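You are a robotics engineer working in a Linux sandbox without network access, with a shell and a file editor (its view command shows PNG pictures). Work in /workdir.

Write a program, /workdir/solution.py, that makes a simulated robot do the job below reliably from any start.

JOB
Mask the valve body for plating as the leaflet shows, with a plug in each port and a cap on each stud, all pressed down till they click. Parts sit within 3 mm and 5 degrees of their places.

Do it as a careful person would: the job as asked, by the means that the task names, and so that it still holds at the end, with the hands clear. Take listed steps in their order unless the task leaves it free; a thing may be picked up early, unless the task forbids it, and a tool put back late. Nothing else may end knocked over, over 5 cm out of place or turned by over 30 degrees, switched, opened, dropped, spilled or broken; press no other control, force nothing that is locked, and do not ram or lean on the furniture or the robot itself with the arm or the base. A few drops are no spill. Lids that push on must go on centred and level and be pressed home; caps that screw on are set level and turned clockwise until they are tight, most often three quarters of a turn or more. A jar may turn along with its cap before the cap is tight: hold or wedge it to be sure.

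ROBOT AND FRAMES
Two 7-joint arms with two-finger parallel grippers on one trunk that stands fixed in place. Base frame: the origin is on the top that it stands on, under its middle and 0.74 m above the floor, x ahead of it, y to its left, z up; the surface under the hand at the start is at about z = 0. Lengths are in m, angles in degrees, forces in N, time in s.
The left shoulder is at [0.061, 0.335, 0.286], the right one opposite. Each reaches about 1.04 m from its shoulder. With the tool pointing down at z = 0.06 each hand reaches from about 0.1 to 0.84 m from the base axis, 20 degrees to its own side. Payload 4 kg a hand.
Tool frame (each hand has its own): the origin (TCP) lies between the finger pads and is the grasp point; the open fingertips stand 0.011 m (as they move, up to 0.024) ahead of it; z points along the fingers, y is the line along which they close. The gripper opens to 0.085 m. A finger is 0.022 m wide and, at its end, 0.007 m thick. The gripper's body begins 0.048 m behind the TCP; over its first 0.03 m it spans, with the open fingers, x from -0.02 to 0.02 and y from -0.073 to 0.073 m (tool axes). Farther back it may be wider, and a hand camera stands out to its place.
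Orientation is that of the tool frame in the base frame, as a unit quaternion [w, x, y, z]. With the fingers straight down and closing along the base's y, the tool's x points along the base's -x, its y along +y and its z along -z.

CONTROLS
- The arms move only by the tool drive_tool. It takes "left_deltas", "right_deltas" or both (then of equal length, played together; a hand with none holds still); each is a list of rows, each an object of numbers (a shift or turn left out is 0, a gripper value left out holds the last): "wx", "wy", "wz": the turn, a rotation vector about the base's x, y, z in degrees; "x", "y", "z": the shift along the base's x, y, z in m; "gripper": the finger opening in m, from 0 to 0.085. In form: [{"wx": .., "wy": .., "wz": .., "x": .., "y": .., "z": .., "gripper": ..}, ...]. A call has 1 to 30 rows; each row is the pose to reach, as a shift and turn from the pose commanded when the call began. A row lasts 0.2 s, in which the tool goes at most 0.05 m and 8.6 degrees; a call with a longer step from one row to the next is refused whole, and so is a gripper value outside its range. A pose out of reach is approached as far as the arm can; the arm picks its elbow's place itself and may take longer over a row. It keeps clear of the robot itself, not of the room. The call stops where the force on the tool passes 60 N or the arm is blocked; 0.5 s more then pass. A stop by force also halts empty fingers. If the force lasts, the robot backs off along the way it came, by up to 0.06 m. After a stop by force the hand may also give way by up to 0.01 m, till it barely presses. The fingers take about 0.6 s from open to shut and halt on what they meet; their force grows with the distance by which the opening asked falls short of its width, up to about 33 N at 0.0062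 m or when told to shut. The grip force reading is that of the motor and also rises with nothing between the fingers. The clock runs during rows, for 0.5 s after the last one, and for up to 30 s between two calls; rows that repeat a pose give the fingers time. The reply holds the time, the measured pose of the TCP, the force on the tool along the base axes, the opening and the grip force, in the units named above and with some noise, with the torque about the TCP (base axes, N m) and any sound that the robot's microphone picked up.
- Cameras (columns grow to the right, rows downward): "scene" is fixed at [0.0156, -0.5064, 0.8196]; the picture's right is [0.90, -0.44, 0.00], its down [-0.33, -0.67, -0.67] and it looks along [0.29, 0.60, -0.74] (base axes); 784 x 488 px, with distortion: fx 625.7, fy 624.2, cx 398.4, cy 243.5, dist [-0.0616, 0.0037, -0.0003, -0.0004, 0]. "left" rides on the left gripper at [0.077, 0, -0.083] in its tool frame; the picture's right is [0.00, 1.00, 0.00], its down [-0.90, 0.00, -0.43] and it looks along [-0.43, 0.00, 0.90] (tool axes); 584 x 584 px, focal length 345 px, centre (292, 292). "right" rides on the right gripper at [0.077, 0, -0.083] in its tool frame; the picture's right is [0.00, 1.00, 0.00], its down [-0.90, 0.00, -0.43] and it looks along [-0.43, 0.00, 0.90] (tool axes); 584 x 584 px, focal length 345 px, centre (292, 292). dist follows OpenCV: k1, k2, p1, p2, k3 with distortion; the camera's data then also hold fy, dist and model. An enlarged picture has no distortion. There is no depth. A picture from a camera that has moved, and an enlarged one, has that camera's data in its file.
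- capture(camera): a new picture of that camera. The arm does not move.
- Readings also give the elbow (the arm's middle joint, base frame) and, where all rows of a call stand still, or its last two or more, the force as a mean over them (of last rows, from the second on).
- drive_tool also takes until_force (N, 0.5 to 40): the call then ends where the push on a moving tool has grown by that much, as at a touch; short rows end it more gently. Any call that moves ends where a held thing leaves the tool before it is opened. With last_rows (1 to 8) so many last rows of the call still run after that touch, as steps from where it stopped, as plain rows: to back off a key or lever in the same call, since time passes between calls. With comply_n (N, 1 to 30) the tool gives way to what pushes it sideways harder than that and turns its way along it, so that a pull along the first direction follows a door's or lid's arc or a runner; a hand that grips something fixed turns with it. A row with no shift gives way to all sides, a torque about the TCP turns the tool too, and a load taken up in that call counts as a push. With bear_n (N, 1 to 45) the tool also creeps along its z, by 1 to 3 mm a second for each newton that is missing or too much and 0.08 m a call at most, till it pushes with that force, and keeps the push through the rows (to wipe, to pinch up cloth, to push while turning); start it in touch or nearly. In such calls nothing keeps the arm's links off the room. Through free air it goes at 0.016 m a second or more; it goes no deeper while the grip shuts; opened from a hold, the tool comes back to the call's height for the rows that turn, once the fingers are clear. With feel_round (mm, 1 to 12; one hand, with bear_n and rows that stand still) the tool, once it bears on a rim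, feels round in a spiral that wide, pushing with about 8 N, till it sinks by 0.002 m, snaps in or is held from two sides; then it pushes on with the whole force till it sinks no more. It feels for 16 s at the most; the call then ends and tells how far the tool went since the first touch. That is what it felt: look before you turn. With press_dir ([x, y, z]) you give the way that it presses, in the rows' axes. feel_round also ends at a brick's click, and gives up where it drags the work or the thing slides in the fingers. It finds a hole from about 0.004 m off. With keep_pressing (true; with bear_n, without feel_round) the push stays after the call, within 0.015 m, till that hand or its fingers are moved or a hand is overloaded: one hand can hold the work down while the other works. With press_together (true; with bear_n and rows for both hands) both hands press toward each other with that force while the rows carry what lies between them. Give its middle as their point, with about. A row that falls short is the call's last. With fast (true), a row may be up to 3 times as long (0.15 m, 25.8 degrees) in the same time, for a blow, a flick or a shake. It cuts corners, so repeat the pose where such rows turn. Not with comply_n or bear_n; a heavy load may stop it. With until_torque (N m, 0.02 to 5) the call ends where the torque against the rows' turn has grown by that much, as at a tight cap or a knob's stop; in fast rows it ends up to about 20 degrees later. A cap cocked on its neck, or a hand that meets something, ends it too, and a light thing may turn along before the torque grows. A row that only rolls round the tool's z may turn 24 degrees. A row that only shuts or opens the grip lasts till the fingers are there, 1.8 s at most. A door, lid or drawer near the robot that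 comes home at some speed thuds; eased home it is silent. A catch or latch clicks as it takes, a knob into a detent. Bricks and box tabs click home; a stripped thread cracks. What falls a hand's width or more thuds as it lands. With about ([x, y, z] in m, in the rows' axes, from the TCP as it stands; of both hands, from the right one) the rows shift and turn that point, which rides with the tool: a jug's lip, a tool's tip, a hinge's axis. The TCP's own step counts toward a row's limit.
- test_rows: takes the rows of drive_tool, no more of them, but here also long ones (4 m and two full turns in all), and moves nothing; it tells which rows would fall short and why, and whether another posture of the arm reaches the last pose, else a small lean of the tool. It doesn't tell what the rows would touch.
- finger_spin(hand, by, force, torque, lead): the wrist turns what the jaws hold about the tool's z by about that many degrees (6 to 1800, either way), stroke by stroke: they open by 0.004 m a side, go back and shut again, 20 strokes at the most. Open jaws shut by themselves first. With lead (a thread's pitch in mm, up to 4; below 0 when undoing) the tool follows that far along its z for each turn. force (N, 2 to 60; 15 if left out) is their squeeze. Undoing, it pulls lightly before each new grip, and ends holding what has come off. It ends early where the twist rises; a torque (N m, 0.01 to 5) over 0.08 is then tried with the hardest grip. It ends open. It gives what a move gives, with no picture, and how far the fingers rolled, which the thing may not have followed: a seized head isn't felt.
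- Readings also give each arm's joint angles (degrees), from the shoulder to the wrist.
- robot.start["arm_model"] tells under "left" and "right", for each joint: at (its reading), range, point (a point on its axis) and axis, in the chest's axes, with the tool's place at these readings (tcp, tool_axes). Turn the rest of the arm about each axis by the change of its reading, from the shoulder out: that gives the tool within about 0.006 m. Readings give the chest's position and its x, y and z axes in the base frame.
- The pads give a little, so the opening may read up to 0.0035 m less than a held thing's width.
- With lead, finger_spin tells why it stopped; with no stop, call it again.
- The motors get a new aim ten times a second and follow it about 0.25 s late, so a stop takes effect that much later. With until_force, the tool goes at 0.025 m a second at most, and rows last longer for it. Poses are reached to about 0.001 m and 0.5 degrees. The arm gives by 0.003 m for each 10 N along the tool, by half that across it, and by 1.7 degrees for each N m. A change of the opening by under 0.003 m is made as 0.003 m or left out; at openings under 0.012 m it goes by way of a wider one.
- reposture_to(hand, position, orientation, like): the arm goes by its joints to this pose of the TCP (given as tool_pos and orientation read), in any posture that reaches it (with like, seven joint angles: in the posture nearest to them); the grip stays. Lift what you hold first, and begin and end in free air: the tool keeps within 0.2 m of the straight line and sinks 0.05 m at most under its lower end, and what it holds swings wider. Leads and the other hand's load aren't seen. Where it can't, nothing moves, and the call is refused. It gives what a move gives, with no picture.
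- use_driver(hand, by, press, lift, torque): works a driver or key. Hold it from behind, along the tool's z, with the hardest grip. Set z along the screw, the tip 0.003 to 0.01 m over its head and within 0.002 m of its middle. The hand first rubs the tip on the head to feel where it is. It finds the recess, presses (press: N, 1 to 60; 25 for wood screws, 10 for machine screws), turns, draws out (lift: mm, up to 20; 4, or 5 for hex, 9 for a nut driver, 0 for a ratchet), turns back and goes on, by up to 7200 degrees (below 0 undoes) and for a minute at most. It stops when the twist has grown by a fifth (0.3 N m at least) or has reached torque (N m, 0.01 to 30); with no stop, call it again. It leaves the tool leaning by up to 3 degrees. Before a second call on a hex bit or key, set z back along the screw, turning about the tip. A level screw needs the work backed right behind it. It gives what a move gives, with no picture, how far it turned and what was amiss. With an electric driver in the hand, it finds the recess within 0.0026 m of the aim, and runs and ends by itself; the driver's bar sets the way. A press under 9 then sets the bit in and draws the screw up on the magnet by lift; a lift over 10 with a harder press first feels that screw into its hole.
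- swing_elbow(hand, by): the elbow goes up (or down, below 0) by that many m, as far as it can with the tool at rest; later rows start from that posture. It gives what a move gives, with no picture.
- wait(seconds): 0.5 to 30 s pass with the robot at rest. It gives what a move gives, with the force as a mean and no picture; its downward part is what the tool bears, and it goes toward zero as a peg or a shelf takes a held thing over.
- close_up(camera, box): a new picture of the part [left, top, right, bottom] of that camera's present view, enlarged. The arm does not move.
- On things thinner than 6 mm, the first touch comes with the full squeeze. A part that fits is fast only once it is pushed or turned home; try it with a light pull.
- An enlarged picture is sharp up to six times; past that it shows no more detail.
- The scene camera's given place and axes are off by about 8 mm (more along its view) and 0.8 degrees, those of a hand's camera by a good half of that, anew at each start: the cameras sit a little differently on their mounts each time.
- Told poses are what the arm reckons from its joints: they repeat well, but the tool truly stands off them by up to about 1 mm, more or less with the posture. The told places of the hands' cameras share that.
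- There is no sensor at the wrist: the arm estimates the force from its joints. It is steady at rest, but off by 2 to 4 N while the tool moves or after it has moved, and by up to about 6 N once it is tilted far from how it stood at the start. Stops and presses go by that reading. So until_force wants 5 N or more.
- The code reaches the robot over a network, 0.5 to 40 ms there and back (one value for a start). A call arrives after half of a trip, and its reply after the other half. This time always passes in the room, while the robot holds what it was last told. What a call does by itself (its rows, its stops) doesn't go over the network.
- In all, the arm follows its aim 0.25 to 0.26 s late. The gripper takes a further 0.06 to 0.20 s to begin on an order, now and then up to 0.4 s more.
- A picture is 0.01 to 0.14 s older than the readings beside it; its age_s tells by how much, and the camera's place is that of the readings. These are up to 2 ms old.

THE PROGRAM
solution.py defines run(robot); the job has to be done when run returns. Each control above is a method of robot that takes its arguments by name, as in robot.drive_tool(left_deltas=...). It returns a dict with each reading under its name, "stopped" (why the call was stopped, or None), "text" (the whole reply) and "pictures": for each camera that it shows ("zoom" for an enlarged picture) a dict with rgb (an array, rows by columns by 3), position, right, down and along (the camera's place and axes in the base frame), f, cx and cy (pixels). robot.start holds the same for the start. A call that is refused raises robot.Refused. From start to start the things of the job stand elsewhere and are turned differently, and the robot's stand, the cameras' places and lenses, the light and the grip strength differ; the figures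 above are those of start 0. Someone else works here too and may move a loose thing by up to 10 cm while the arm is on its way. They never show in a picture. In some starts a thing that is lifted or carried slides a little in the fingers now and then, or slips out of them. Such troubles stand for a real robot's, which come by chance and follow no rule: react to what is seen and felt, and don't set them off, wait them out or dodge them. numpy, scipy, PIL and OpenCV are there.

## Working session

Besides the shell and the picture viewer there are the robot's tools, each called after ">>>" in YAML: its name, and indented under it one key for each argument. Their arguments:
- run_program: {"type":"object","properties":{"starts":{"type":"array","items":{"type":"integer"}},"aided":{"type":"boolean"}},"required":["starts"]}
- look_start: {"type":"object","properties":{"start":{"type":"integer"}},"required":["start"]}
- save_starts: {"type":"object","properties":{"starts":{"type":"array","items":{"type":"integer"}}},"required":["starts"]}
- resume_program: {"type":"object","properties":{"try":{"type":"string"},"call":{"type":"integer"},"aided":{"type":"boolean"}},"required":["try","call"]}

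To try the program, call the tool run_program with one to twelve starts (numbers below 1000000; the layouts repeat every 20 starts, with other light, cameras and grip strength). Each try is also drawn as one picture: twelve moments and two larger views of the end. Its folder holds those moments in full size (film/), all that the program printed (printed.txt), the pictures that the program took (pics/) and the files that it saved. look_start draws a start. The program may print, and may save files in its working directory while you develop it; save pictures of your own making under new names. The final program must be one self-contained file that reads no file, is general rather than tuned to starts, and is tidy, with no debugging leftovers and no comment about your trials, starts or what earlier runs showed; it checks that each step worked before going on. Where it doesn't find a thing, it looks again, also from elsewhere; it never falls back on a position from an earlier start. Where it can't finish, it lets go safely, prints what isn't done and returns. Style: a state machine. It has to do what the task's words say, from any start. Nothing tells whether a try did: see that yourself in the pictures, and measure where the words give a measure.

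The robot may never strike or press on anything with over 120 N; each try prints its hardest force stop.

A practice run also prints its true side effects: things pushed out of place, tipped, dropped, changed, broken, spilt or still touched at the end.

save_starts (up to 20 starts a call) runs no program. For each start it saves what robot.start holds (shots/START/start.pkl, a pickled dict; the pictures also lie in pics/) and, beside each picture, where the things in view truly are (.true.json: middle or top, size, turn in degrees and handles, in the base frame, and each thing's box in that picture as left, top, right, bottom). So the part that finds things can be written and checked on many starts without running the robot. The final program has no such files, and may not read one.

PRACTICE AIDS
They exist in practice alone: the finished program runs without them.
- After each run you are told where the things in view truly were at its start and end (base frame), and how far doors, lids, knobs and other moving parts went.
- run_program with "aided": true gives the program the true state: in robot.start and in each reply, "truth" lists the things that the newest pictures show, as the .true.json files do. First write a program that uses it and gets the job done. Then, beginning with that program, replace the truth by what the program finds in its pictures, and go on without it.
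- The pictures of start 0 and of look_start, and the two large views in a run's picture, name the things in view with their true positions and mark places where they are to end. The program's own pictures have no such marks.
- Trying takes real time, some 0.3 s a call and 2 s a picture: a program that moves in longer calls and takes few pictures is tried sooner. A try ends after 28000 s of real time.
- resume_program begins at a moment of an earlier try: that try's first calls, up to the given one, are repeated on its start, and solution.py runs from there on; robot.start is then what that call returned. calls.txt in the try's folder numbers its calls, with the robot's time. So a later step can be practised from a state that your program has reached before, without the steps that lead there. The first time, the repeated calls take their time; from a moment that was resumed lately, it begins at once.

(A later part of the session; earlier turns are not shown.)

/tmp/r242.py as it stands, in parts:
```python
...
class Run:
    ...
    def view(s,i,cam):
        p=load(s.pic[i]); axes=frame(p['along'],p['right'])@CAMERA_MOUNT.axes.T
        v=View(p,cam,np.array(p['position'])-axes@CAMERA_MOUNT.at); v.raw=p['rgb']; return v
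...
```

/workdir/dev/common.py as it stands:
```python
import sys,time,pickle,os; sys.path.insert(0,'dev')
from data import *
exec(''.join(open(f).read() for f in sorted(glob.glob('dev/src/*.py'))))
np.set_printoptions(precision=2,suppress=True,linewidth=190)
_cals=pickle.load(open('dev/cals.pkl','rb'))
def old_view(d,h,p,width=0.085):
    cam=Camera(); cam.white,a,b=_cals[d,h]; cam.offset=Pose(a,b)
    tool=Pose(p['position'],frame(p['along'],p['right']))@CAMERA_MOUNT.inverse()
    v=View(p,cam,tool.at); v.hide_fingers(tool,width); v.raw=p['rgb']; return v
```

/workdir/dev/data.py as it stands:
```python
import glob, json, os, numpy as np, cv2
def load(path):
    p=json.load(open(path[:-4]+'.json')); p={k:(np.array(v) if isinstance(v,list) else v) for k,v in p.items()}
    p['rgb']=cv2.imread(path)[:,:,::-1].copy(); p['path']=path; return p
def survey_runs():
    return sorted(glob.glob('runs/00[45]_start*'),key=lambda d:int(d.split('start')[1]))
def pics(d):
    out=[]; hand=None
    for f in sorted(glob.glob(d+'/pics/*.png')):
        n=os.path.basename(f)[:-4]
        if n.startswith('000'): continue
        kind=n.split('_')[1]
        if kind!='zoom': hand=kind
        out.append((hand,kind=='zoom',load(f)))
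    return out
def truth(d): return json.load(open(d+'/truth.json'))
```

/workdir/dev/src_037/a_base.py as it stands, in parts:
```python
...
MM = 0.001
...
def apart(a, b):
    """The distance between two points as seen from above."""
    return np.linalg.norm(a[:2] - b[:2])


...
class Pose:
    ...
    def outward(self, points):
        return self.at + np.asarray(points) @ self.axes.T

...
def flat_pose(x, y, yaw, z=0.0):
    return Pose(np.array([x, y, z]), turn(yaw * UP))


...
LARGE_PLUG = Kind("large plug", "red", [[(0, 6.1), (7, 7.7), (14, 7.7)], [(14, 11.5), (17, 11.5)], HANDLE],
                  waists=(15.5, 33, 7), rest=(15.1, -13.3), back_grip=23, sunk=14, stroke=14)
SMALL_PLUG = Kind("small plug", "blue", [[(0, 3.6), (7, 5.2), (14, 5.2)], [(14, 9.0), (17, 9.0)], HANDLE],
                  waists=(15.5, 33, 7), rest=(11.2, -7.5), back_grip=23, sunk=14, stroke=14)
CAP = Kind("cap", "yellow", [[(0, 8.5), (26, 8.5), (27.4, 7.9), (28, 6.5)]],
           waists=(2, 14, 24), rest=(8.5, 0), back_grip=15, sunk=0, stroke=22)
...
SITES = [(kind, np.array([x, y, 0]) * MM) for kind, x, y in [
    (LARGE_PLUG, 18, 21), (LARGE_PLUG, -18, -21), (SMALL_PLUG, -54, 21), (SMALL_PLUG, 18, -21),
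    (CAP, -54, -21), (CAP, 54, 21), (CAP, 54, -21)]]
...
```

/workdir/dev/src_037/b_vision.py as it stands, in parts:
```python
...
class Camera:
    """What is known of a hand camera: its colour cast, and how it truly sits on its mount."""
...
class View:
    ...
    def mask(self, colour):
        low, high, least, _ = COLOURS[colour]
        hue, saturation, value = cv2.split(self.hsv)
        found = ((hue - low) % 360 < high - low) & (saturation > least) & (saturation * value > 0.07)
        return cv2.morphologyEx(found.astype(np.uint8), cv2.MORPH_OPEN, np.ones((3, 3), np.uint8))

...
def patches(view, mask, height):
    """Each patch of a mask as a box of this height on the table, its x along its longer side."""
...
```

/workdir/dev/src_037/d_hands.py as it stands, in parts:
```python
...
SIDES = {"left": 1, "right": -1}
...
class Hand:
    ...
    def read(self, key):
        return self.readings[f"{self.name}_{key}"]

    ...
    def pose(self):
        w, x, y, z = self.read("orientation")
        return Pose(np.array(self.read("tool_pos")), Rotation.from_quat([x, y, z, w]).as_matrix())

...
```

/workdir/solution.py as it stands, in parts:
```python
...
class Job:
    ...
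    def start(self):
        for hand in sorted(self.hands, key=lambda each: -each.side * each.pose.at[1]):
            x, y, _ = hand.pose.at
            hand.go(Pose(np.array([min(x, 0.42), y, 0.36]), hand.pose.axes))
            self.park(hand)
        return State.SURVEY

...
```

View /workdir/runs/037_start256/film.png

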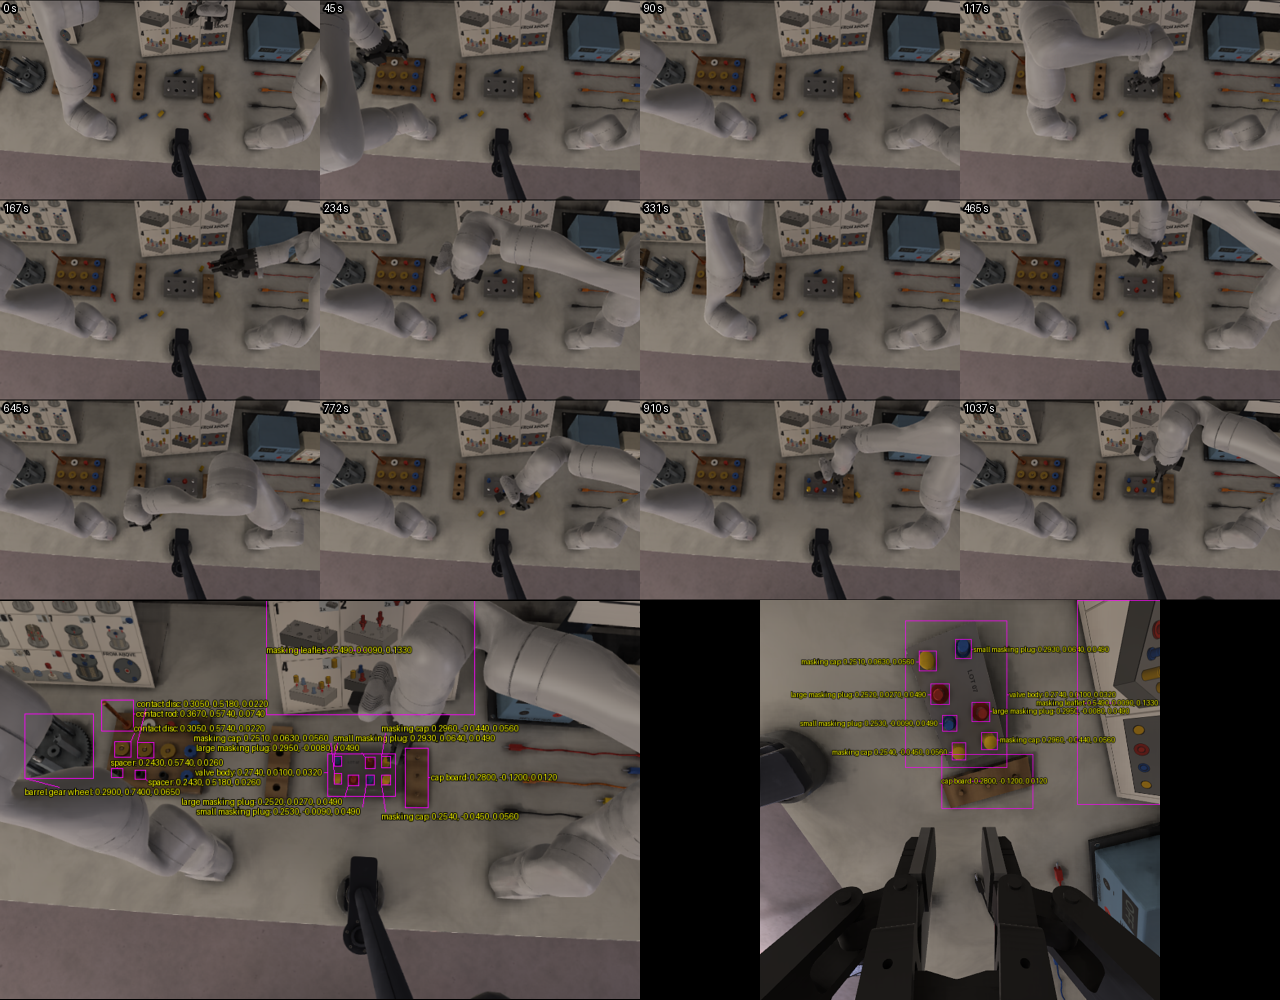

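View /tmp/miss_a.png

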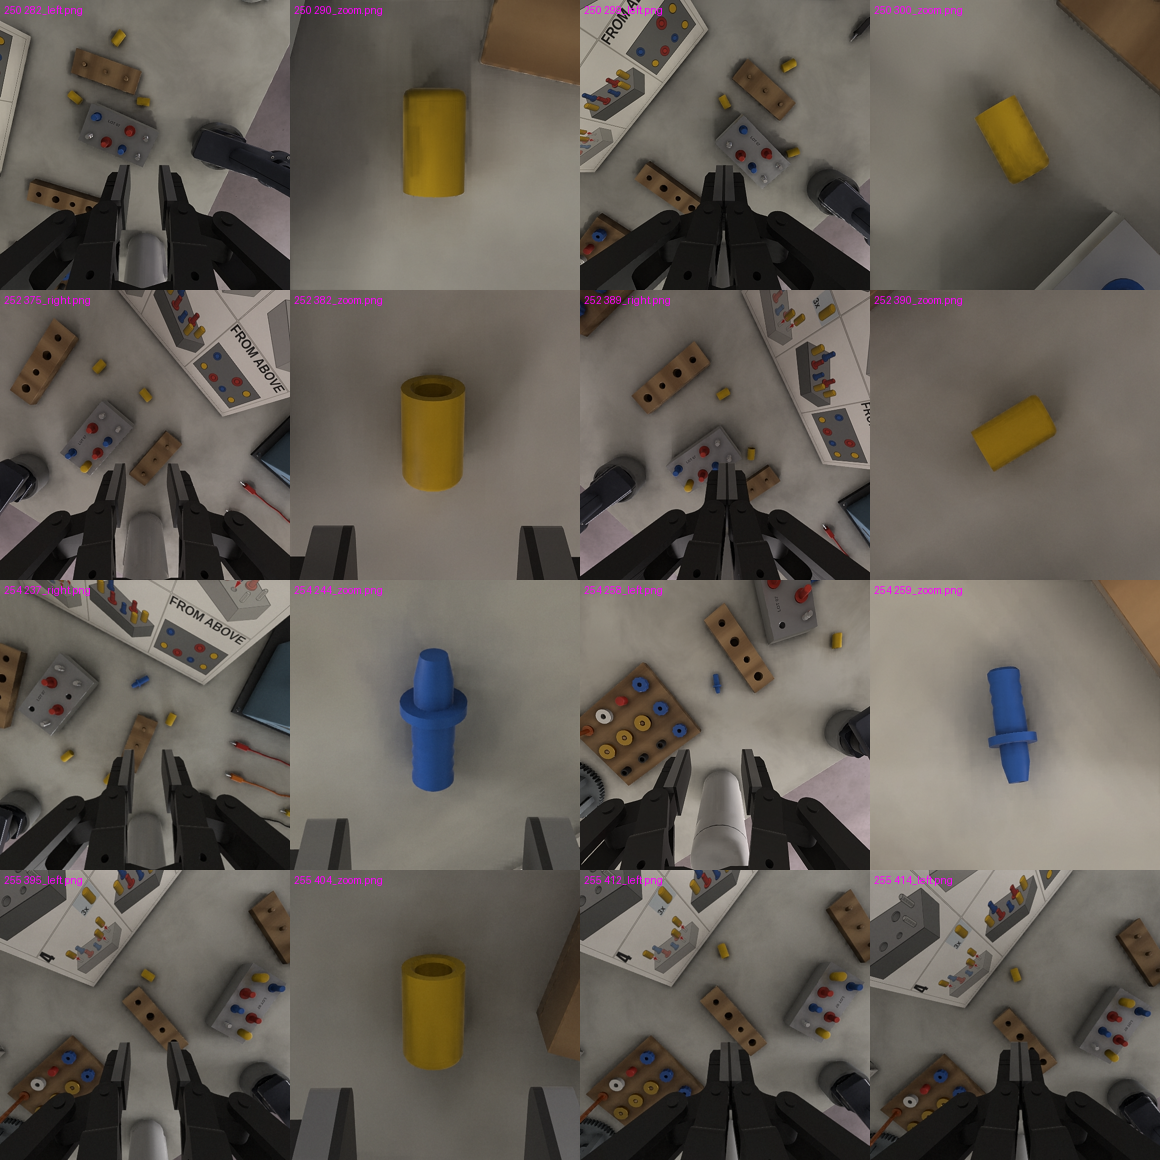

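View /tmp/miss_b.png

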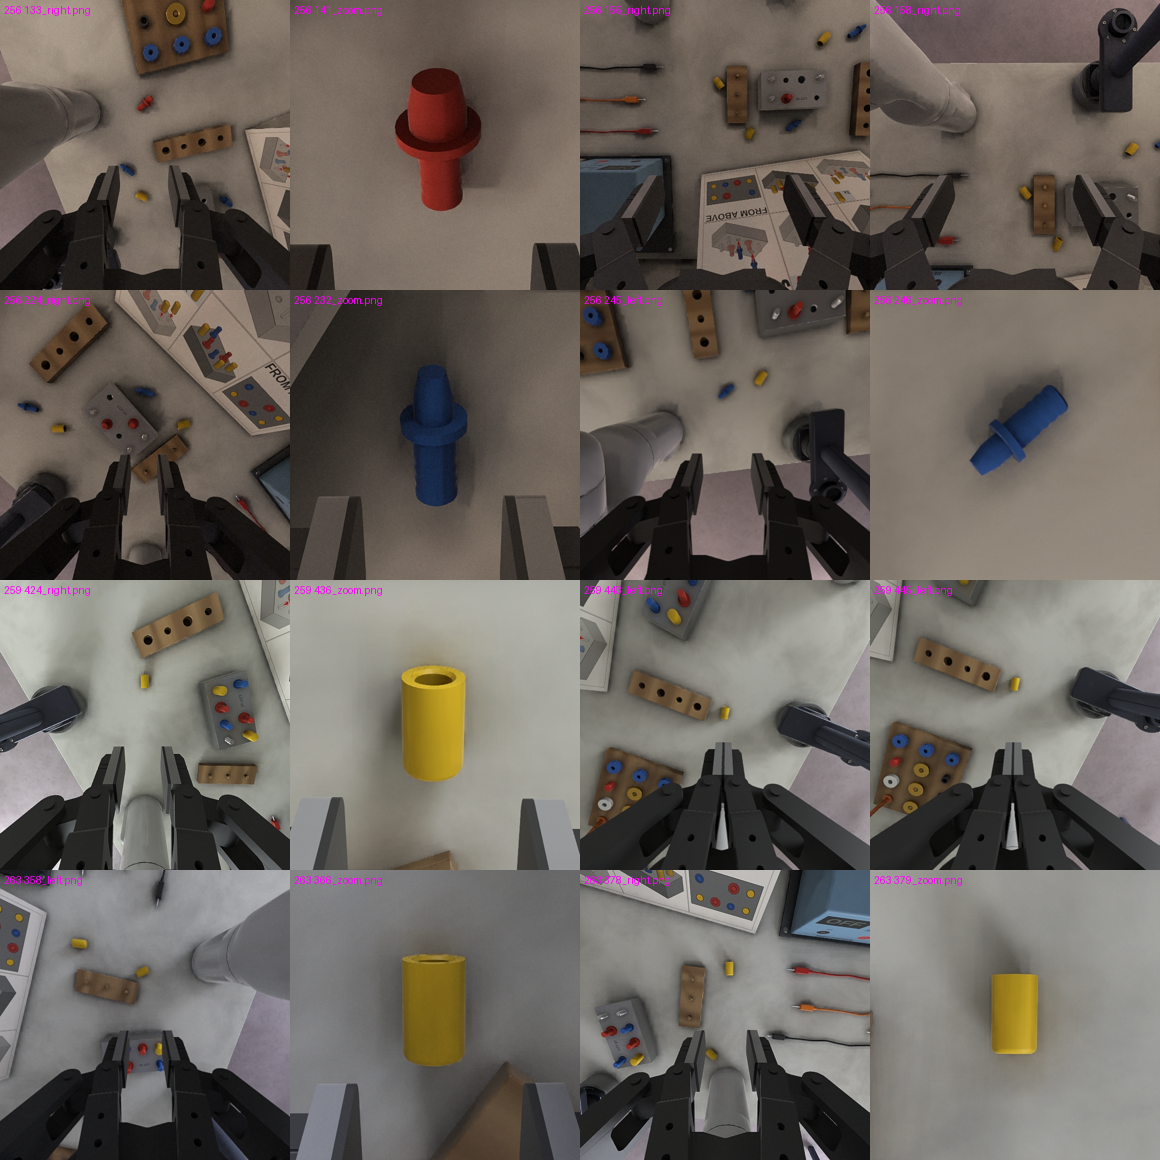

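```bash
cd /workdir && cat > /tmp/miss2.py <<'EOF'
exec(open('/tmp/r242.py').read())
for s,kind,z in ((250,CAP,249),(252,CAP,336),(254,SMALL_PLUG,206),(255,CAP,357),(256,SMALL_PLUG,194),(259,CAP,387),(263,CAP,318)):
    r=Run('runs/037_start%d'%s); cams={h:Camera() for h in SIDES}
    wides=[i for i in sorted(r.pic) if r.names[i]=='c']
    for i in wides[:4]: r.view(i,cams[r.pic[i].split('_')[-1][:-4]])
    print('##',s,kind.name)
    for i in [i for i in wides if i<z][-1:]+[i for i in wides if i>z][:3]:
        v=r.view(i,cams[r.pic[i].split('_')[-1][:-4]])
        ps=[p for p in patches(v,v.mask(kind.colour),.02) if 7*MM<p.half[0]<30*MM and p.pose.at[0]<.47 and abs(p.pose.at[1])<.36]
        print('  before' if i<z else '  after ',i,[tuple(np.round(p.pose.at[:2]*1e3).astype(int).tolist()) for p in ps])
EOF
python3 /tmp/miss2.py
cat > /tmp/ends.py <<'EOF'
exec(open('dev/common.py').read())
E={250:((.214,.047,175),[(.234,.066),(.194,.028),(.198,.07),(.266,.021),(.158,.031),(.162,.073),(.27,.063)]),
251:((.286,-.063,-176),[(.269,-.085),(.302,-.041),(.341,-.08),(.266,-.044),(.231,-.046),(.338,-.038),(.234,-.088)]),
252:((.19,-.084,-2),[(.209,-.063),(.172,-.104),(.137,-.061),(.207,-.105),(.243,-.107),(.136,-.102),(.245,-.065)]),
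253:((.159,-.003,151),[(.133,-.013),(.185,.007),(.197,-.047),(.154,.024),(.217,-.011),(.102,.005),(.122,.041)]),
254:((.326,-.023,-20),[(.302,-.036),(.35,-.009),(.336,-.049),(.283,.016),(.384,-.022),(.37,-.061),(.268,-.024)]),
255:((.204,-.072,110),[(.178,-.062),(.23,-.081),(.203,-.13),(.218,-.048),(.243,-.115),(.166,-.029),(.205,-.014)]),
256:((.274,.01,-88),[(.295,-.008),(.252,.027),(.293,.064),(.253,-.009),(.254,-.045),(.251,.063),(.296,-.044)]),
257:((.229,-.295,-180),[(.247,-.274),(.211,-.316),(.211,-.274),(.283,-.316),(.175,-.274),(.283,-.274),(.175,-.316)]),
258:((.321,.077,-176),[(.304,.055),(.338,.099),(.376,.059),(.302,.097),(.373,.101),(.268,.053),(.266,.095)]),
259:((.335,-.15,-96),[(.316,-.13),(.354,-.171),(.313,-.166),(.362,-.099),(.32,-.095),(.351,-.206),(.309,-.202)]),
260:((.173,-.079,45),[(.171,-.051),(.175,-.106),(.201,-.081),(.12,-.102),(.15,-.132),(.226,-.055),(.196,-.026)]),
263:((.18,-.081,18),[(.191,-.055),(.169,-.106),(.122,-.078),(.204,-.095),(.225,-.044),(.238,-.084),(.135,-.118)])}
ks=[LARGE_PLUG]*2+[SMALL_PLUG]*2+[CAP]*3
for s,(v,ps) in E.items():
    V=flat_pose(*v); print(s,'worst mm %.1f'%max(min(apart(V.outward(pl),np.array(p)) for p,k2 in zip(ps,ks) if k2 is k)*1e3 for k,pl in SITES))
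EOF
python3 /tmp/ends.py
```

```text
## 250 cap
  before 242 [(185, -38), (330, 1), (272, -141)]
  after  258 [(132, -11), (329, 2), (273, -141)]
  after  306 [(134, -17), (271, -144), (264, 80)]
  after  357 []
## 252 cap
  before 329 [(106, -106), (329, -111), (312, 2)]
  after  343 [(109, -120), (443, -275), (281, -148), (456, -180), (313, 3)]
  after  396 [(106, -106), (280, -148), (229, -63)]
  after  398 [(112, -102), (280, -148), (236, -58), (445, -260)]
## 254 small plug
  before 199 [(414, -175)]
  after  219 [(249, 319), (314, 319), (380, 319), (280, 183)]
  after  275 [(259, 37), (314, -88)]
  after  277 [(315, -89), (273, 25)]
## 255 cap
  before 349 [(128, -42), (217, -141), (383, 45)]
  after  365 [(128, -42), (218, -140), (425, 17)]
  after  367 [(122, -38), (211, -137), (424, 16)]
## 256 small plug
  before 187 [(134, 170), (357, 29)]
  after  206 [(130, 168)]
  after  231 [(317, 91), (88, 147)]
  after  234 [(86, 145)]
## 259 cap
  before 375 [(376, -228), (340, -100), (195, -17)]
  after  394 [(311, 318), (171, 40), (338, -107)]
  after  396 [(311, 317), (170, 41), (331, -104)]
## 263 cap
  before 311 [(127, -101), (208, -270), (352, -295)]
  after  330 [(114, -101), (153, -283), (360, -299)]
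  after  379 [(129, -100), (145, -278)]
  after  381 [(232, -21), (132, -103), (145, -277)]
250 worst mm 0.5
251 worst mm 0.9
252 worst mm 1.3
253 worst mm 1.1
254 worst mm 1.0
255 worst mm 1.0
256 worst mm 1.2
257 worst mm 0.0
258 worst mm 0.9
259 worst mm 0.9
260 worst mm 0.7
263 worst mm 0.7
```

>>> run_program:
  starts: [261,262,264,265,266,267,268,269,277,283]

```text
start 261: the program ran to its end; ended at 770 s after 426 calls; force stops 0; side effects: none; picture: runs/038_start261/film.png
truly, at the start (base frame, m): valve body middle [0.26, -0.01, 0.032], turned -90.0 degrees; large masking plug middle [0.137, -0.009, 0.01], turned -43.0 degrees; large masking plug middle [0.164, 0.221, 0.01], turned -57.0 degrees; small masking plug middle [0.11, 0.073, 0.009], turned 124.0 degrees; small masking plug middle [0.174, -0.058, 0.008], turned 60.0 degrees; masking cap middle [0.278, -0.158, 0.009], turned 153.0 degrees; masking cap middle [0.183, -0.201, 0.009], turned 134.0 degrees; masking cap middle [0.331, 0.045, 0.009], turned -120.0 degrees; masking leaflet middle [0.566, -0.081, 0.133], turned -91.0 degrees; plug holder middle [0.295, 0.15, 0.011], turned -90.0 degrees; cap board middle [0.375, -0.189, 0.012], turned -90.0 degrees; thumb nut middle [0.367, 0.356, 0.026], turned -90.0 degrees; thumb nut middle [0.305, 0.356, 0.026], turned -90.0 degrees; red plug middle [0.37, -0.403, 0.007], turned 90.0 degrees; rod cap middle [0.367, 0.412, 0.028], turned -90.0 degrees; thumb nut middle [0.243, 0.356, 0.026], turned -90.0 degrees
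truly, at the end (base frame, m): valve body middle [0.26, -0.01, 0.032], turned -90.0 degrees; large masking plug middle [0.281, -0.028, 0.049], turned -127.0 degrees; large masking plug middle [0.239, 0.008, 0.049], turned -110.0 degrees; small masking plug middle [0.239, -0.028, 0.049], turned 120.0 degrees; small masking plug middle [0.281, 0.044, 0.049], turned -37.0 degrees; masking cap middle [0.281, -0.064, 0.056], turned -108.0 degrees; masking cap middle [0.239, -0.064, 0.056], turned 152.0 degrees; masking cap middle [0.239, 0.044, 0.056], turned -164.0 degrees; cap board middle [0.375, -0.189, 0.012], turned -90.0 degrees; spacer middle [0.243, 0.524, 0.026], turned -90.0 degrees; barrel gear wheel middle [0.29, 0.69, 0.065], turned -90.0 degrees; contact rod middle [0.367, 0.524, 0.074], turned -90.0 degrees; plug holder middle [0.295, 0.15, 0.011], turned -90.0 degrees; contact disc middle [0.305, 0.524, 0.022], turned -90.0 degrees; spacer middle [0.243, 0.468, 0.026], turned -90.0 degrees; punched panel middle [0.23, 0.86, 0.053], turned -90.0 degrees
The valve body is masked.

start 262: the program ran to its end; ended at 791 s after 436 calls; force stops 0; side effects: none; picture: runs/038_start262/film.png
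truly, at the start (base frame, m): valve body middle [0.237, -0.123, 0.032], turned -52.0 degrees; large masking plug middle [0.053, -0.142, 0.01], turned -145.0 degrees; large masking plug middle [0.068, 0.135, 0.01], turned -170.0 degrees; small masking plug middle [0.244, 0.114, 0.009], turned -61.0 degrees; small masking plug middle [0.313, 0.154, 0.009], turned -122.0 degrees; masking cap middle [0.347, -0.277, 0.009], turned 22.0 degrees; masking cap middle [0.126, -0.124, 0.009], turned -75.0 degrees; masking cap middle [0.264, -0.327, 0.009], turned -107.0 degrees; masking leaflet middle [0.514, -0.089, 0.133], turned -99.0 degrees; thumb nut middle [0.317, 0.256, 0.026], turned -90.0 degrees; rod cap middle [0.317, 0.312, 0.028], turned -90.0 degrees; thumb nut middle [0.255, 0.256, 0.026], turned -90.0 degrees; cap board middle [0.23, -0.27, 0.012], turned -90.0 degrees; red plug middle [0.32, -0.503, 0.007], turned 90.0 degrees; contact disc middle [0.255, 0.312, 0.022], turned -90.0 degrees; contact rod middle [0.317, 0.424, 0.074], turned -90.0 degrees
truly, at the end (base frame, m): valve body middle [0.237, -0.123, 0.032], turned -52.0 degrees; large masking plug middle [0.265, -0.125, 0.049], turned 86.0 degrees; large masking plug middle [0.209, -0.122, 0.049], turned 113.0 degrees; small masking plug middle [0.221, -0.067, 0.049], turned 43.0 degrees; small masking plug middle [0.231, -0.15, 0.049], turned 168.0 degrees; masking cap middle [0.286, -0.153, 0.056], turned 66.0 degrees; masking cap middle [0.187, -0.093, 0.056], turned 73.0 degrees; masking cap middle [0.253, -0.179, 0.056], turned -165.0 degrees; cap board middle [0.23, -0.27, 0.012], turned -90.0 degrees; punched panel middle [0.18, 0.76, 0.053], turned -90.0 degrees; punched panel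 middle [0.214, 0.76, 0.053], turned -90.0 degrees; punched panel middle [0.248, 0.76, 0.053], turned -90.0 degrees; barrel gear wheel middle [0.24, 0.59, 0.065], turned -90.0 degrees; punched panel middle [0.282, 0.76, 0.053], turned -90.0 degrees; masking leaflet middle [0.514, -0.089, 0.133], turned -99.0 degrees; plug holder middle [0.245, 0.05, 0.011], turned -90.0 degrees
The valve body is masked.

start 264: the program ran to its end; ended at 733 s after 423 calls; force stops 0; side effects: none; picture: runs/038_start264/film.png
truly, at the start (base frame, m): valve body middle [0.26, -0.06, 0.032], turned -90.0 degrees; large masking plug middle [0.103, -0.091, 0.01], turned -160.0 degrees; large masking plug middle [0.341, 0.053, 0.01], turned -61.0 degrees; small masking plug middle [0.338, 0.003, 0.009], turned 119.0 degrees; small masking plug middle [0.349, -0.117, 0.008], turned 33.0 degrees; masking cap middle [0.38, -0.166, 0.009], turned -131.0 degrees; masking cap middle [0.384, -0.035, 0.009], turned -17.0 degrees; masking cap middle [0.189, -0.046, 0.009], turned -171.0 degrees; masking leaflet middle [0.541, -0.084, 0.133], turned -98.0 degrees; red plug middle [0.37, -0.453, 0.007], turned 90.0 degrees; plug holder middle [0.295, 0.1, 0.011], turned -90.0 degrees; thumb nut middle [0.367, 0.306, 0.026], turned -90.0 degrees; orange plug middle [0.29, -0.483, 0.007], turned 90.0 degrees; thumb nut middle [0.305, 0.306, 0.026], turned -90.0 degrees; cap board middle [0.28, -0.22, 0.012], turned -90.0 degrees; rod cap middle [0.367, 0.362, 0.028], turned -90.0 degrees
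truly, at the end (base frame, m): valve body middle [0.26, -0.06, 0.032], turned -90.0 degrees; large masking plug middle [0.239, -0.042, 0.049], turned 63.0 degrees; large masking plug middle [0.281, -0.078, 0.049], turned -143.0 degrees; small masking plug middle [0.239, -0.078, 0.049], turned -28.0 degrees; small masking plug middle [0.281, -0.006, 0.049], turned 145.0 degrees; masking cap middle [0.239, -0.114, 0.056], turned -28.0 degrees; masking cap middle [0.281, -0.114, 0.056], turned -153.0 degrees; masking cap middle [0.239, -0.006, 0.056], turned -148.0 degrees; cap board middle [0.28, -0.22, 0.012], turned -90.0 degrees; plug holder middle [0.295, 0.1, 0.011], turned -90.0 degrees; masking leaflet middle [0.541, -0.084, 0.133], turned -98.0 degrees; orange plug middle [0.29, -0.483, 0.007], turned 90.0 degrees; black plug middle [0.21, -0.433, 0.007], turned 90.0 degrees; red plug middle [0.37, -0.453, 0.007], turned 90.0 degrees
PICK: the right hand didn't get hold of the small plug
The valve body is masked.

start 265: the program ran to its end; ended at 779 s after 445 calls; force stops 0; side effects: none; picture: runs/038_start265/film.png
truly, at the start (base frame, m): valve body middle [0.26, 0.04, 0.032], turned -90.0 degrees; large masking plug middle [0.346, -0.009, 0.01], turned -146.0 degrees; large masking plug middle [0.138, -0.032, 0.01], turned -51.0 degrees; small masking plug middle [0.397, -0.089, 0.008], turned 122.0 degrees; small masking plug middle [0.347, 0.058, 0.008], turned -124.0 degrees; masking cap middle [0.184, 0.094, 0.009], turned -101.0 degrees; masking cap middle [0.184, -0.173, 0.009], turned 70.0 degrees; masking cap middle [0.363, -0.211, 0.009], turned 180.0 degrees; masking leaflet middle [0.569, 0.062, 0.133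], turned -82.0 degrees; plug holder middle [0.295, 0.2, 0.011], turned -90.0 degrees; red plug middle [0.37, -0.353, 0.007], turned 90.0 degrees; cap board middle [0.28, -0.12, 0.012], turned -90.0 degrees; thumb nut middle [0.367, 0.406, 0.026], turned -90.0 degrees; orange plug middle [0.29, -0.383, 0.007], turned 90.0 degrees; thumb nut middle [0.305, 0.406, 0.026], turned -90.0 degrees; black plug middle [0.21, -0.333, 0.007], turned 90.0 degrees
truly, at the end (base frame, m): valve body middle [0.26, 0.04, 0.032], turned -90.0 degrees; large masking plug middle [0.281, 0.022, 0.049], turned -125.0 degrees; large masking plug middle [0.239, 0.058, 0.049], turned -103.0 degrees; small masking plug middle [0.239, 0.022, 0.049], turned -29.0 degrees; small masking plug middle [0.281, 0.094, 0.049], turned -48.0 degrees; masking cap middle [0.239, 0.094, 0.056], turned 14.0 degrees; masking cap middle [0.281, -0.014, 0.056], turned 142.0 degrees; masking cap middle [0.239, -0.014, 0.056], turned -27.0 degrees; cap board middle [0.28, -0.12, 0.012], turned -90.0 degrees; plug holder middle [0.295, 0.2, 0.011], turned -90.0 degrees; masking leaflet middle [0.569, 0.062, 0.133], turned -82.0 degrees; black plug middle [0.21, -0.333, 0.007], turned 90.0 degrees; orange plug middle [0.29, -0.383, 0.007], turned 90.0 degrees
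HAND_OVER: the cap is held by its closed end
The valve body is masked.

start 266: the program ran to its end; ended at 800 s after 439 calls; force stops 0; side effects: none; picture: runs/038_start266/film.png
truly, at the start (base frame, m): valve body middle [0.287, 0.094, 0.032], turned -143.0 degrees; large masking plug middle [0.067, 0.228, 0.01], turned -66.0 degrees; small masking plug middle [0.124, 0.136, 0.009], turned 142.0 degrees; small masking plug middle [0.334, -0.044, 0.008], turned 65.0 degrees; masking cap middle [0.1, -0.103, 0.009], turned -81.0 degrees; masking cap middle [0.154, 0.043, 0.009], turned 95.0 degrees; masking cap middle [0.138, -0.143, 0.009], turned -133.0 degrees; masking leaflet middle [0.501, 0.173, 0.133], turned -94.0 degrees; cap board middle [0.23, -0.07, 0.012], turned -90.0 degrees; contact rod middle [0.317, 0.624, 0.074], turned -90.0 degrees; rod cap middle [0.317, 0.512, 0.028], turned -90.0 degrees; thumb nut middle [0.317, 0.456, 0.026], turned -90.0 degrees; bearing bush middle [0.317, 0.568, 0.017], turned -90.0 degrees; barrel leaflet middle [0.524, 0.79, 0.133], turned -90.0 degrees; parts board middle [0.255, 0.54, 0.013], turned -90.0 degrees; red plug middle [0.32, -0.303, 0.007], turned 90.0 degrees
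truly, at the end (base frame, m): valve body middle [0.287, 0.094, 0.032], turned -143.0 degrees; large masking plug middle [0.285, 0.067, 0.049], turned 7.0 degrees; large masking plug middle [0.288, 0.122, 0.049], turned -175.0 degrees; small masking plug middle [0.26, 0.1, 0.049], turned -85.0 degrees; small masking plug middle [0.342, 0.11, 0.049], turned -90.0 degrees; masking cap middle [0.256, 0.045, 0.056], turned 142.0 degrees; masking cap middle [0.317, 0.144, 0.056], turned 146.0 degrees; masking cap middle [0.231, 0.079, 0.056], turned 114.0 degrees; cap board middle [0.23, -0.07, 0.012], turned -90.0 degrees; plug holder middle [0.245, 0.25, 0.011], turned -90.0 degrees; contact disc middle [0.255, 0.624, 0.022], turned -90.0 degrees; masking leaflet middle [0.501, 0.173, 0.133], turned -94.0 degrees; parts board middle [0.255, 0.54, 0.013], turned -90.0 degrees; bearing bush middle [0.317, 0.568, 0.017], turned -90.0 degrees; barrel gear wheel middle [0.24, 0.79, 0.065], turned -90.0 degrees; rod cap middle [0.317, 0.512, 0.028], turned -90.0 degrees
The valve body is masked.

start 267: the program ran to its end; ended at 891 s after 478 calls; force stops 0; side effects: none; picture: runs/038_start267/film.png
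truly, at the start (base frame, m): valve body middle [0.294, -0.057, 0.032], turned 178.0 degrees; large masking plug middle [0.337, 0.143, 0.01], turned 97.0 degrees; large masking plug middle [0.427, -0.31, 0.01], turned -76.0 degrees; small masking plug middle [0.149, 0.029, 0.008], turned -112.0 degrees; small masking plug middle [0.132, -0.147, 0.009], turned 112.0 degrees; masking cap middle [0.198, -0.146, 0.009], turned 166.0 degrees; masking cap middle [0.211, -0.35, 0.009], turned -123.0 degrees; masking cap middle [0.34, -0.174, 0.009], turned 157.0 degrees; masking leaflet middle [0.539, -0.047, 0.133], turned -91.0 degrees; red plug middle [0.37, -0.503, 0.007], turned 90.0 degrees; orange plug middle [0.29, -0.533, 0.007], turned 90.0 degrees; plug holder middle [0.295, 0.05, 0.011], turned -90.0 degrees
truly, at the end (base frame, m): valve body middle [0.294, -0.057, 0.032], turned 178.0 degrees; large masking plug middle [0.313, -0.037, 0.049], turned 31.0 degrees; large masking plug middle [0.276, -0.077, 0.049], turned -57.0 degrees; small masking plug middle [0.348, -0.08, 0.049], turned 81.0 degrees; small masking plug middle [0.277, -0.035, 0.049], turned 61.0 degrees; masking cap middle [0.24, -0.076, 0.056], turned 106.0 degrees; masking cap middle [0.241, -0.034, 0.056], turned -21.0 degrees; masking cap middle [0.349, -0.038, 0.056], turned 121.0 degrees; plug holder middle [0.295, 0.05, 0.011], turned -90.0 degrees; masking leaflet middle [0.539, -0.047, 0.133], turned -91.0 degrees; cap board middle [0.28, -0.27, 0.012], turned -90.0 degrees; thumb nut middle [0.243, 0.256, 0.026], turned -90.0 degrees; thumb nut middle [0.305, 0.256, 0.026], turned -90.0 degrees; thumb nut middle [0.367, 0.256, 0.026], turned -90.0 degrees; spacer middle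 [0.243, 0.312, 0.026], turned -90.0 degrees; contact disc middle [0.305, 0.312, 0.022], turned -90.0 degrees
HAND_OVER: the left hand was stopped: stopped (left hand): the held thing left the tool; the commanded pose is now the measured one
PICK: the left hand didn't get hold of the cap
The valve body is masked.

start 268: the program ran to its end; ended at 857 s after 473 calls; force stops 0; side effects: none; picture: runs/038_start268/film.png
truly, at the start (base frame, m): valve body middle [0.31, -0.002, 0.032], turned -145.0 degrees; large masking plug middle [0.194, 0.136, 0.01], turned -99.0 degrees; large masking plug middle [0.392, 0.162, 0.01], turned -17.0 degrees; small masking plug middle [0.197, 0.022, 0.008], turned -37.0 degrees; small masking plug middle [0.322, 0.12, 0.008], turned -36.0 degrees; masking cap middle [0.292, -0.208, 0.008], turned -21.0 degrees; masking cap middle [0.146, -0.162, 0.008], turned -168.0 degrees; masking cap middle [0.267, 0.146, 0.009], turned -128.0 degrees; masking leaflet middle [0.542, 0.042, 0.133], turned -93.0 degrees; plug holder middle [0.295, 0.2, 0.011], turned -90.0 degrees; cap board middle [0.23, -0.158, 0.012], turned -98.0 degrees; thumb nut middle [0.367, 0.406, 0.026], turned -90.0 degrees; red plug middle [0.37, -0.353, 0.007], turned 90.0 degrees; thumb nut middle [0.305, 0.406, 0.026], turned -90.0 degrees; rod cap middle [0.367, 0.462, 0.028], turned -90.0 degrees; thumb nut middle [0.243, 0.406, 0.026], turned -90.0 degrees
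truly, at the end (base frame, m): valve body middle [0.31, -0.002, 0.032], turned -145.0 degrees; large masking plug middle [0.313, 0.026, 0.049], turned -160.0 degrees; large masking plug middle [0.308, -0.03, 0.049], turned -177.0 degrees; small masking plug middle [0.283, 0.005, 0.049], turned -104.0 degrees; small masking plug middle [0.367, 0.012, 0.049], turned -69.0 degrees; masking cap middle [0.278, -0.05, 0.056], turned 106.0 degrees; masking cap middle [0.254, -0.016, 0.056], turned 96.0 degrees; masking cap middle [0.343, 0.046, 0.056], turned -29.0 degrees; cap board middle [0.23, -0.158, 0.012], turned -98.0 degrees; spacer middle [0.243, 0.574, 0.026], turned -90.0 degrees; contact rod middle [0.367, 0.574, 0.074], turned -90.0 degrees; spacer middle [0.243, 0.518, 0.026], turned -90.0 degrees; contact disc middle [0.305, 0.574, 0.022], turned -90.0 degrees; plug holder middle [0.295, 0.2, 0.011], turned -90.0 degrees; masking leaflet middle [0.542, 0.042, 0.133], turned -93.0 degrees; barrel gear wheel middle [0.29, 0.74, 0.065], turned -90.0 degrees
The valve body is masked.

start 269: the program ran to its end; ended at 1028 s after 534 calls; force stops 0; side effects: none; picture: runs/038_start269/film.png
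truly, at the start (base frame, m): valve body middle [0.239, 0.07, 0.032], turned -2.0 degrees; large masking plug middle [0.345, -0.052, 0.01], turned -140.0 degrees; large masking plug middle [0.024, 0.116, 0.01], turned -72.0 degrees; small masking plug middle [0.118, 0.021, 0.009], turned -95.0 degrees; small masking plug middle [0.324, 0.16, 0.008], turned 133.0 degrees; masking cap middle [0.181, -0.174, 0.009], turned 66.0 degrees; masking cap middle [0.276, -0.166, 0.009], turned 142.0 degrees; masking cap middle [0.093, 0.135, 0.009], turned 81.0 degrees; masking leaflet middle [0.508, 0.052, 0.133], turned -90.0 degrees; thumb nut middle [0.317, 0.406, 0.026], turned -90.0 degrees; rod cap middle [0.317, 0.462, 0.028], turned -90.0 degrees; thumb nut middle [0.255, 0.406, 0.026], turned -90.0 degrees; contact rod middle [0.317, 0.574, 0.074], turned -90.0 degrees; contact disc middle [0.255, 0.462, 0.022], turned -90.0 degrees; cap board middle [0.23, -0.12, 0.012], turned -90.0 degrees; bearing bush middle [0.317, 0.518, 0.017], turned -90.0 degrees
truly, at the end (base frame, m): valve body middle [0.239, 0.069, 0.032], turned -3.0 degrees; large masking plug middle [0.258, 0.089, 0.049], turned -80.0 degrees; large masking plug middle [0.22, 0.049, 0.049], turned -13.0 degrees; small masking plug middle [0.186, 0.092, 0.049], turned -111.0 degrees; small masking plug middle [0.256, 0.047, 0.049], turned -120.0 degrees; masking cap middle [0.292, 0.045, 0.056], turned -120.0 degrees; masking cap middle [0.294, 0.087, 0.056], turned 52.0 degrees; masking cap middle [0.184, 0.051, 0.056], turned -66.0 degrees; masking leaflet middle [0.508, 0.052, 0.133], turned -90.0 degrees; contact rod middle [0.317, 0.574, 0.074], turned -90.0 degrees; spacer middle [0.193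, 0.574, 0.026], turned -90.0 degrees; cap board middle [0.23, -0.121, 0.012], turned -89.0 degrees; contact disc middle [0.255, 0.574, 0.022], turned -90.0 degrees; spacer middle [0.193, 0.518, 0.026], turned -90.0 degrees; plug holder middle [0.258, 0.235, 0.011], turned -120.0 degrees; barrel gear wheel middle [0.24, 0.74, 0.065], turned -90.0 degrees
HAND_OVER: the right hand was stopped: stopped (right hand): the held thing left the tool; the commanded pose is now the measured one
The valve body is masked.

start 277: the program ran to its end; ended at 1039 s after 580 calls; force stops 0; side effects: none; picture: runs/038_start277/film.png
truly, at the start (base frame, m): valve body middle [0.229, -0.295, 0.032], turned -180.0 degrees; large masking plug middle [0.227, 0.273, 0.01], turned -124.0 degrees; large masking plug middle [0.125, 0.004, 0.01], turned -122.0 degrees; small masking plug middle [0.18, 0.078, 0.008], turned -40.0 degrees; small masking plug middle [0.209, 0.014, 0.008], turned -4.0 degrees; masking cap middle [0.276, 0.039, 0.009], turned -31.0 degrees; masking cap middle [0.342, -0.212, 0.009], turned 165.0 degrees; masking cap middle [0.2, -0.024, 0.009], turned 24.0 degrees; masking leaflet middle [0.518, 0.056, 0.133], turned -100.0 degrees; red plug middle [0.32, -0.403, 0.007], turned 90.0 degrees; orange plug middle [0.24, -0.433, 0.007], turned 90.0 degrees; black plug middle [0.16, -0.383, 0.007], turned 90.0 degrees; cap board middle [0.23, -0.17, 0.012], turned -90.0 degrees
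truly, at the end (base frame, m): valve body middle [0.229, -0.294, 0.032], turned 180.0 degrees; large masking plug middle [0.247, -0.273, 0.049], turned 165.0 degrees; large masking plug middle [0.211, -0.315, 0.049], turned 74.0 degrees; small masking plug middle [0.211, -0.273, 0.049], turned -117.0 degrees; small masking plug middle [0.283, -0.316, 0.049], turned 57.0 degrees; masking cap middle [0.175, -0.273, 0.056], turned -106.0 degrees; masking cap middle [0.283, -0.274, 0.056], turned 124.0 degrees; masking cap middle [0.175, -0.315, 0.056], turned -32.0 degrees; black plug middle [0.16, -0.383, 0.007], turned 90.0 degrees; cap board middle [0.23, -0.17, 0.012], turned -90.0 degrees; orange plug middle [0.24, -0.433, 0.007], turned 90.0 degrees; red plug middle [0.32, -0.403, 0.007], turned 90.0 degrees
ALIGN: the left hand was stopped: stopped (left hand): the held thing left the tool; the commanded pose is now the measured one
ALIGN: the left hand was stopped: stopped (left hand): the held thing left the tool; the commanded pose is now the measured one
The valve body is masked.

start 283: the program ran to its end; ended at 760 s after 409 calls; force stops 0; side effects: none; picture: runs/038_start283/film.png
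truly, at the start (base frame, m): valve body middle [0.18, -0.081, 0.032], turned 18.0 degrees; large masking plug middle [0.356, -0.098, 0.01], turned 70.0 degrees; large masking plug middle [0.094, 0.093, 0.01], turned -144.0 degrees; small masking plug middle [0.161, 0.076, 0.008], turned -27.0 degrees; small masking plug middle [0.247, 0.192, 0.008], turned -21.0 degrees; masking cap middle [0.355, -0.298, 0.009], turned 6.0 degrees; masking cap middle [0.209, -0.271, 0.009], turned -144.0 degrees; masking cap middle [0.302, 0.01, 0.009], turned -75.0 degrees; masking leaflet middle [0.557, -0.149, 0.133], turned -98.0 degrees; plug holder middle [0.295, 0.1, 0.011], turned -90.0 degrees; red plug middle [0.37, -0.453, 0.007], turned 90.0 degrees; cap board middle [0.28, -0.22, 0.012], turned -90.0 degrees; thumb nut middle [0.367, 0.306, 0.026], turned -90.0 degrees; orange plug middle [0.29, -0.483, 0.007], turned 90.0 degrees; thumb nut middle [0.305, 0.306, 0.026], turned -90.0 degrees; black plug middle [0.21, -0.433, 0.007], turned 90.0 degrees
truly, at the end (base frame, m): valve body middle [0.18, -0.081, 0.032], turned 18.0 degrees; large masking plug middle [0.169, -0.106, 0.049], turned -13.0 degrees; large masking plug middle [0.191, -0.055, 0.049], turned 120.0 degrees; small masking plug middle [0.122, -0.078, 0.049], turned 73.0 degrees; small masking plug middle [0.204, -0.095, 0.049], turned 80.0 degrees; masking cap middle [0.238, -0.084, 0.056], turned 82.0 degrees; masking cap middle [0.225, -0.044, 0.056], turned -59.0 degrees; masking cap middle [0.135, -0.118, 0.056], turned -50.0 degrees; cap board middle [0.28, -0.22, 0.012], turned -90.0 degrees; plug holder middle [0.295, 0.1, 0.011], turned -90.0 degrees; masking leaflet middle [0.557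, -0.149, 0.133], turned -98.0 degrees; orange plug middle [0.29, -0.483, 0.007], turned 90.0 degrees; black plug middle [0.21, -0.433, 0.007], turned 90.0 degrees; red plug middle [0.37, -0.453, 0.007], turned 90.0 degrees
The valve body is masked.
```

```bash
cd /workdir; python3 - <<'EOF'
import json,glob
for f in glob.glob('shots/9/**/*.true.json',recursive=True):
    d=json.load(open(f)); d=d if isinstance(d,list) else d.get('things',d)
    for t in d:
        if 'holder' in json.dumps(t): print(f,t)
EOF
cat > /tmp/ends2.py <<'EOF'
exec(open('dev/common.py').read())
E={261:((.26,-.01,-90),[(.281,-.028),(.239,.008),(.239,-.028),(.281,.044),(.281,-.064),(.239,-.064),(.239,.044)]),
262:((.237,-.123,-52),[(.265,-.125),(.209,-.122),(.221,-.067),(.231,-.15),(.286,-.153),(.187,-.093),(.253,-.179)]),
264:((.26,-.06,-90),[(.239,-.042),(.281,-.078),(.239,-.078),(.281,-.006),(.239,-.114),(.281,-.114),(.239,-.006)]),
265:((.26,.04,-90),[(.281,.022),(.239,.058),(.239,.022),(.281,.094),(.239,.094),(.281,-.014),(.239,-.014)]),
266:((.287,.094,-143),[(.285,.067),(.288,.122),(.26,.1),(.342,.11),(.256,.045),(.317,.144),(.231,.079)]),
267:((.294,-.057,178),[(.313,-.037),(.276,-.077),(.348,-.08),(.277,-.035),(.24,-.076),(.241,-.034),(.349,-.038)]),
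268:((.31,-.002,-145),[(.313,.026),(.308,-.03),(.283,.005),(.367,.012),(.278,-.05),(.254,-.016),(.343,.046)]),
269:((.239,.069,-3),[(.258,.089),(.22,.049),(.186,.092),(.256,.047),(.292,.045),(.294,.087),(.184,.051)]),
277:((.229,-.294,180),[(.247,-.273),(.211,-.315),(.211,-.273),(.283,-.316),(.175,-.273),(.283,-.274),(.175,-.315)]),
283:((.18,-.081,18),[(.169,-.106),(.191,-.055),(.122,-.078),(.204,-.095),(.238,-.084),(.225,-.044),(.135,-.118)])}
ks=[LARGE_PLUG]*2+[SMALL_PLUG]*2+[CAP]*3
for s,(v,ps) in E.items():
    V=flat_pose(*v); print(s,'worst mm %.1f'%max(min(apart(V.outward(pl),np.array(p)) for p,k2 in zip(ps,ks) if k2 is k)*1e3 for k,pl in SITES))
EOF
python3 /tmp/ends2.py
cat > /tmp/miss3.py <<'EOF'
exec(open('/tmp/r242.py').read())
for s,kind in ((264,SMALL_PLUG),(267,CAP)):
    r=Run('runs/038_start%d'%s); cams={h:Camera() for h in SIDES}
    wides=[i for i in sorted(r.pic) if r.names[i]=='c']
    for i in wides[:4]: r.view(i,cams[r.pic[i].split('_')[-1][:-4]])
    for m in re.finditer(r'tdzd{3,6}t',r.names):
        z=m.start()+2; print('##',s,kind.name,z)
        for i in [i for i in wides if i<z][-1:]+[i for i in wides if i>z][:3]:
            v=r.view(i,cams[r.pic[i].split('_')[-1][:-4]])
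            ps=[p for p in patches(v,v.mask(kind.colour),.02) if 7*MM<p.half[0]<30*MM and p.pose.at[0]<.47 and abs(p.pose.at[1])<.42]
            print('  before' if i<z else '  after ',i,[tuple(np.round(p.pose.at[:2]*1e3).astype(int).tolist()) for p in ps])
EOF
python3 /tmp/miss3.py
cmp solution.py dev/final_037.py && cmp solution.py runs/038_start269/solution.py && echo same; grep -n "open(\|pickle\|import \|print(\|truth" solution.py; awk 'length>120' solution.py | wc -l
```

```text
261 worst mm 0.0
262 worst mm 0.9
264 worst mm 0.0
265 worst mm 0.0
266 worst mm 0.9
267 worst mm 0.8
268 worst mm 0.8
269 worst mm 0.8
277 worst mm 1.0
283 worst mm 0.7
## 264 small plug 175
  before 167 [(451, -240), (344, -115), (334, 5), (245, 312)]
  after  183 [(346, -116), (430, 31)]
  after  231 [(305, 321), (371, 324), (278, -7), (434, 32)]
  after  233 [(367, 322), (267, -11), (436, 32), (454, -244)]
## 267 cap 410
  before 403 [(210, -353)]
  after  418 [(241, -39), (225, -417)]
  after  424 []
same
8:from dataclasses import dataclass, replace
9:from enum import Enum, auto
10:from functools import lru_cache
11:from itertools import product
13:import cv2
14:import numpy as np
15:from scipy.ndimage import gaussian_filter1d, map_coordinates
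16:from scipy.optimize import least_squares
17:from scipy.spatial import cKDTree
18:from scipy.spatial.transform import Rotation
962:    def way_is_open(self, *ways):
1306:                print(f"{state.name}: {setback}")
1335:            routes = (ways for ways in ([back, high], [back, straightened]) if hand.way_is_open(*ways))
1518:        if not hand.way_is_open(tool):
1712:                print(f"FINISH: {setback}")
1714:        print(f"Not done: {', '.join(undone)}." if undone else "The valve body is masked.")
0
```

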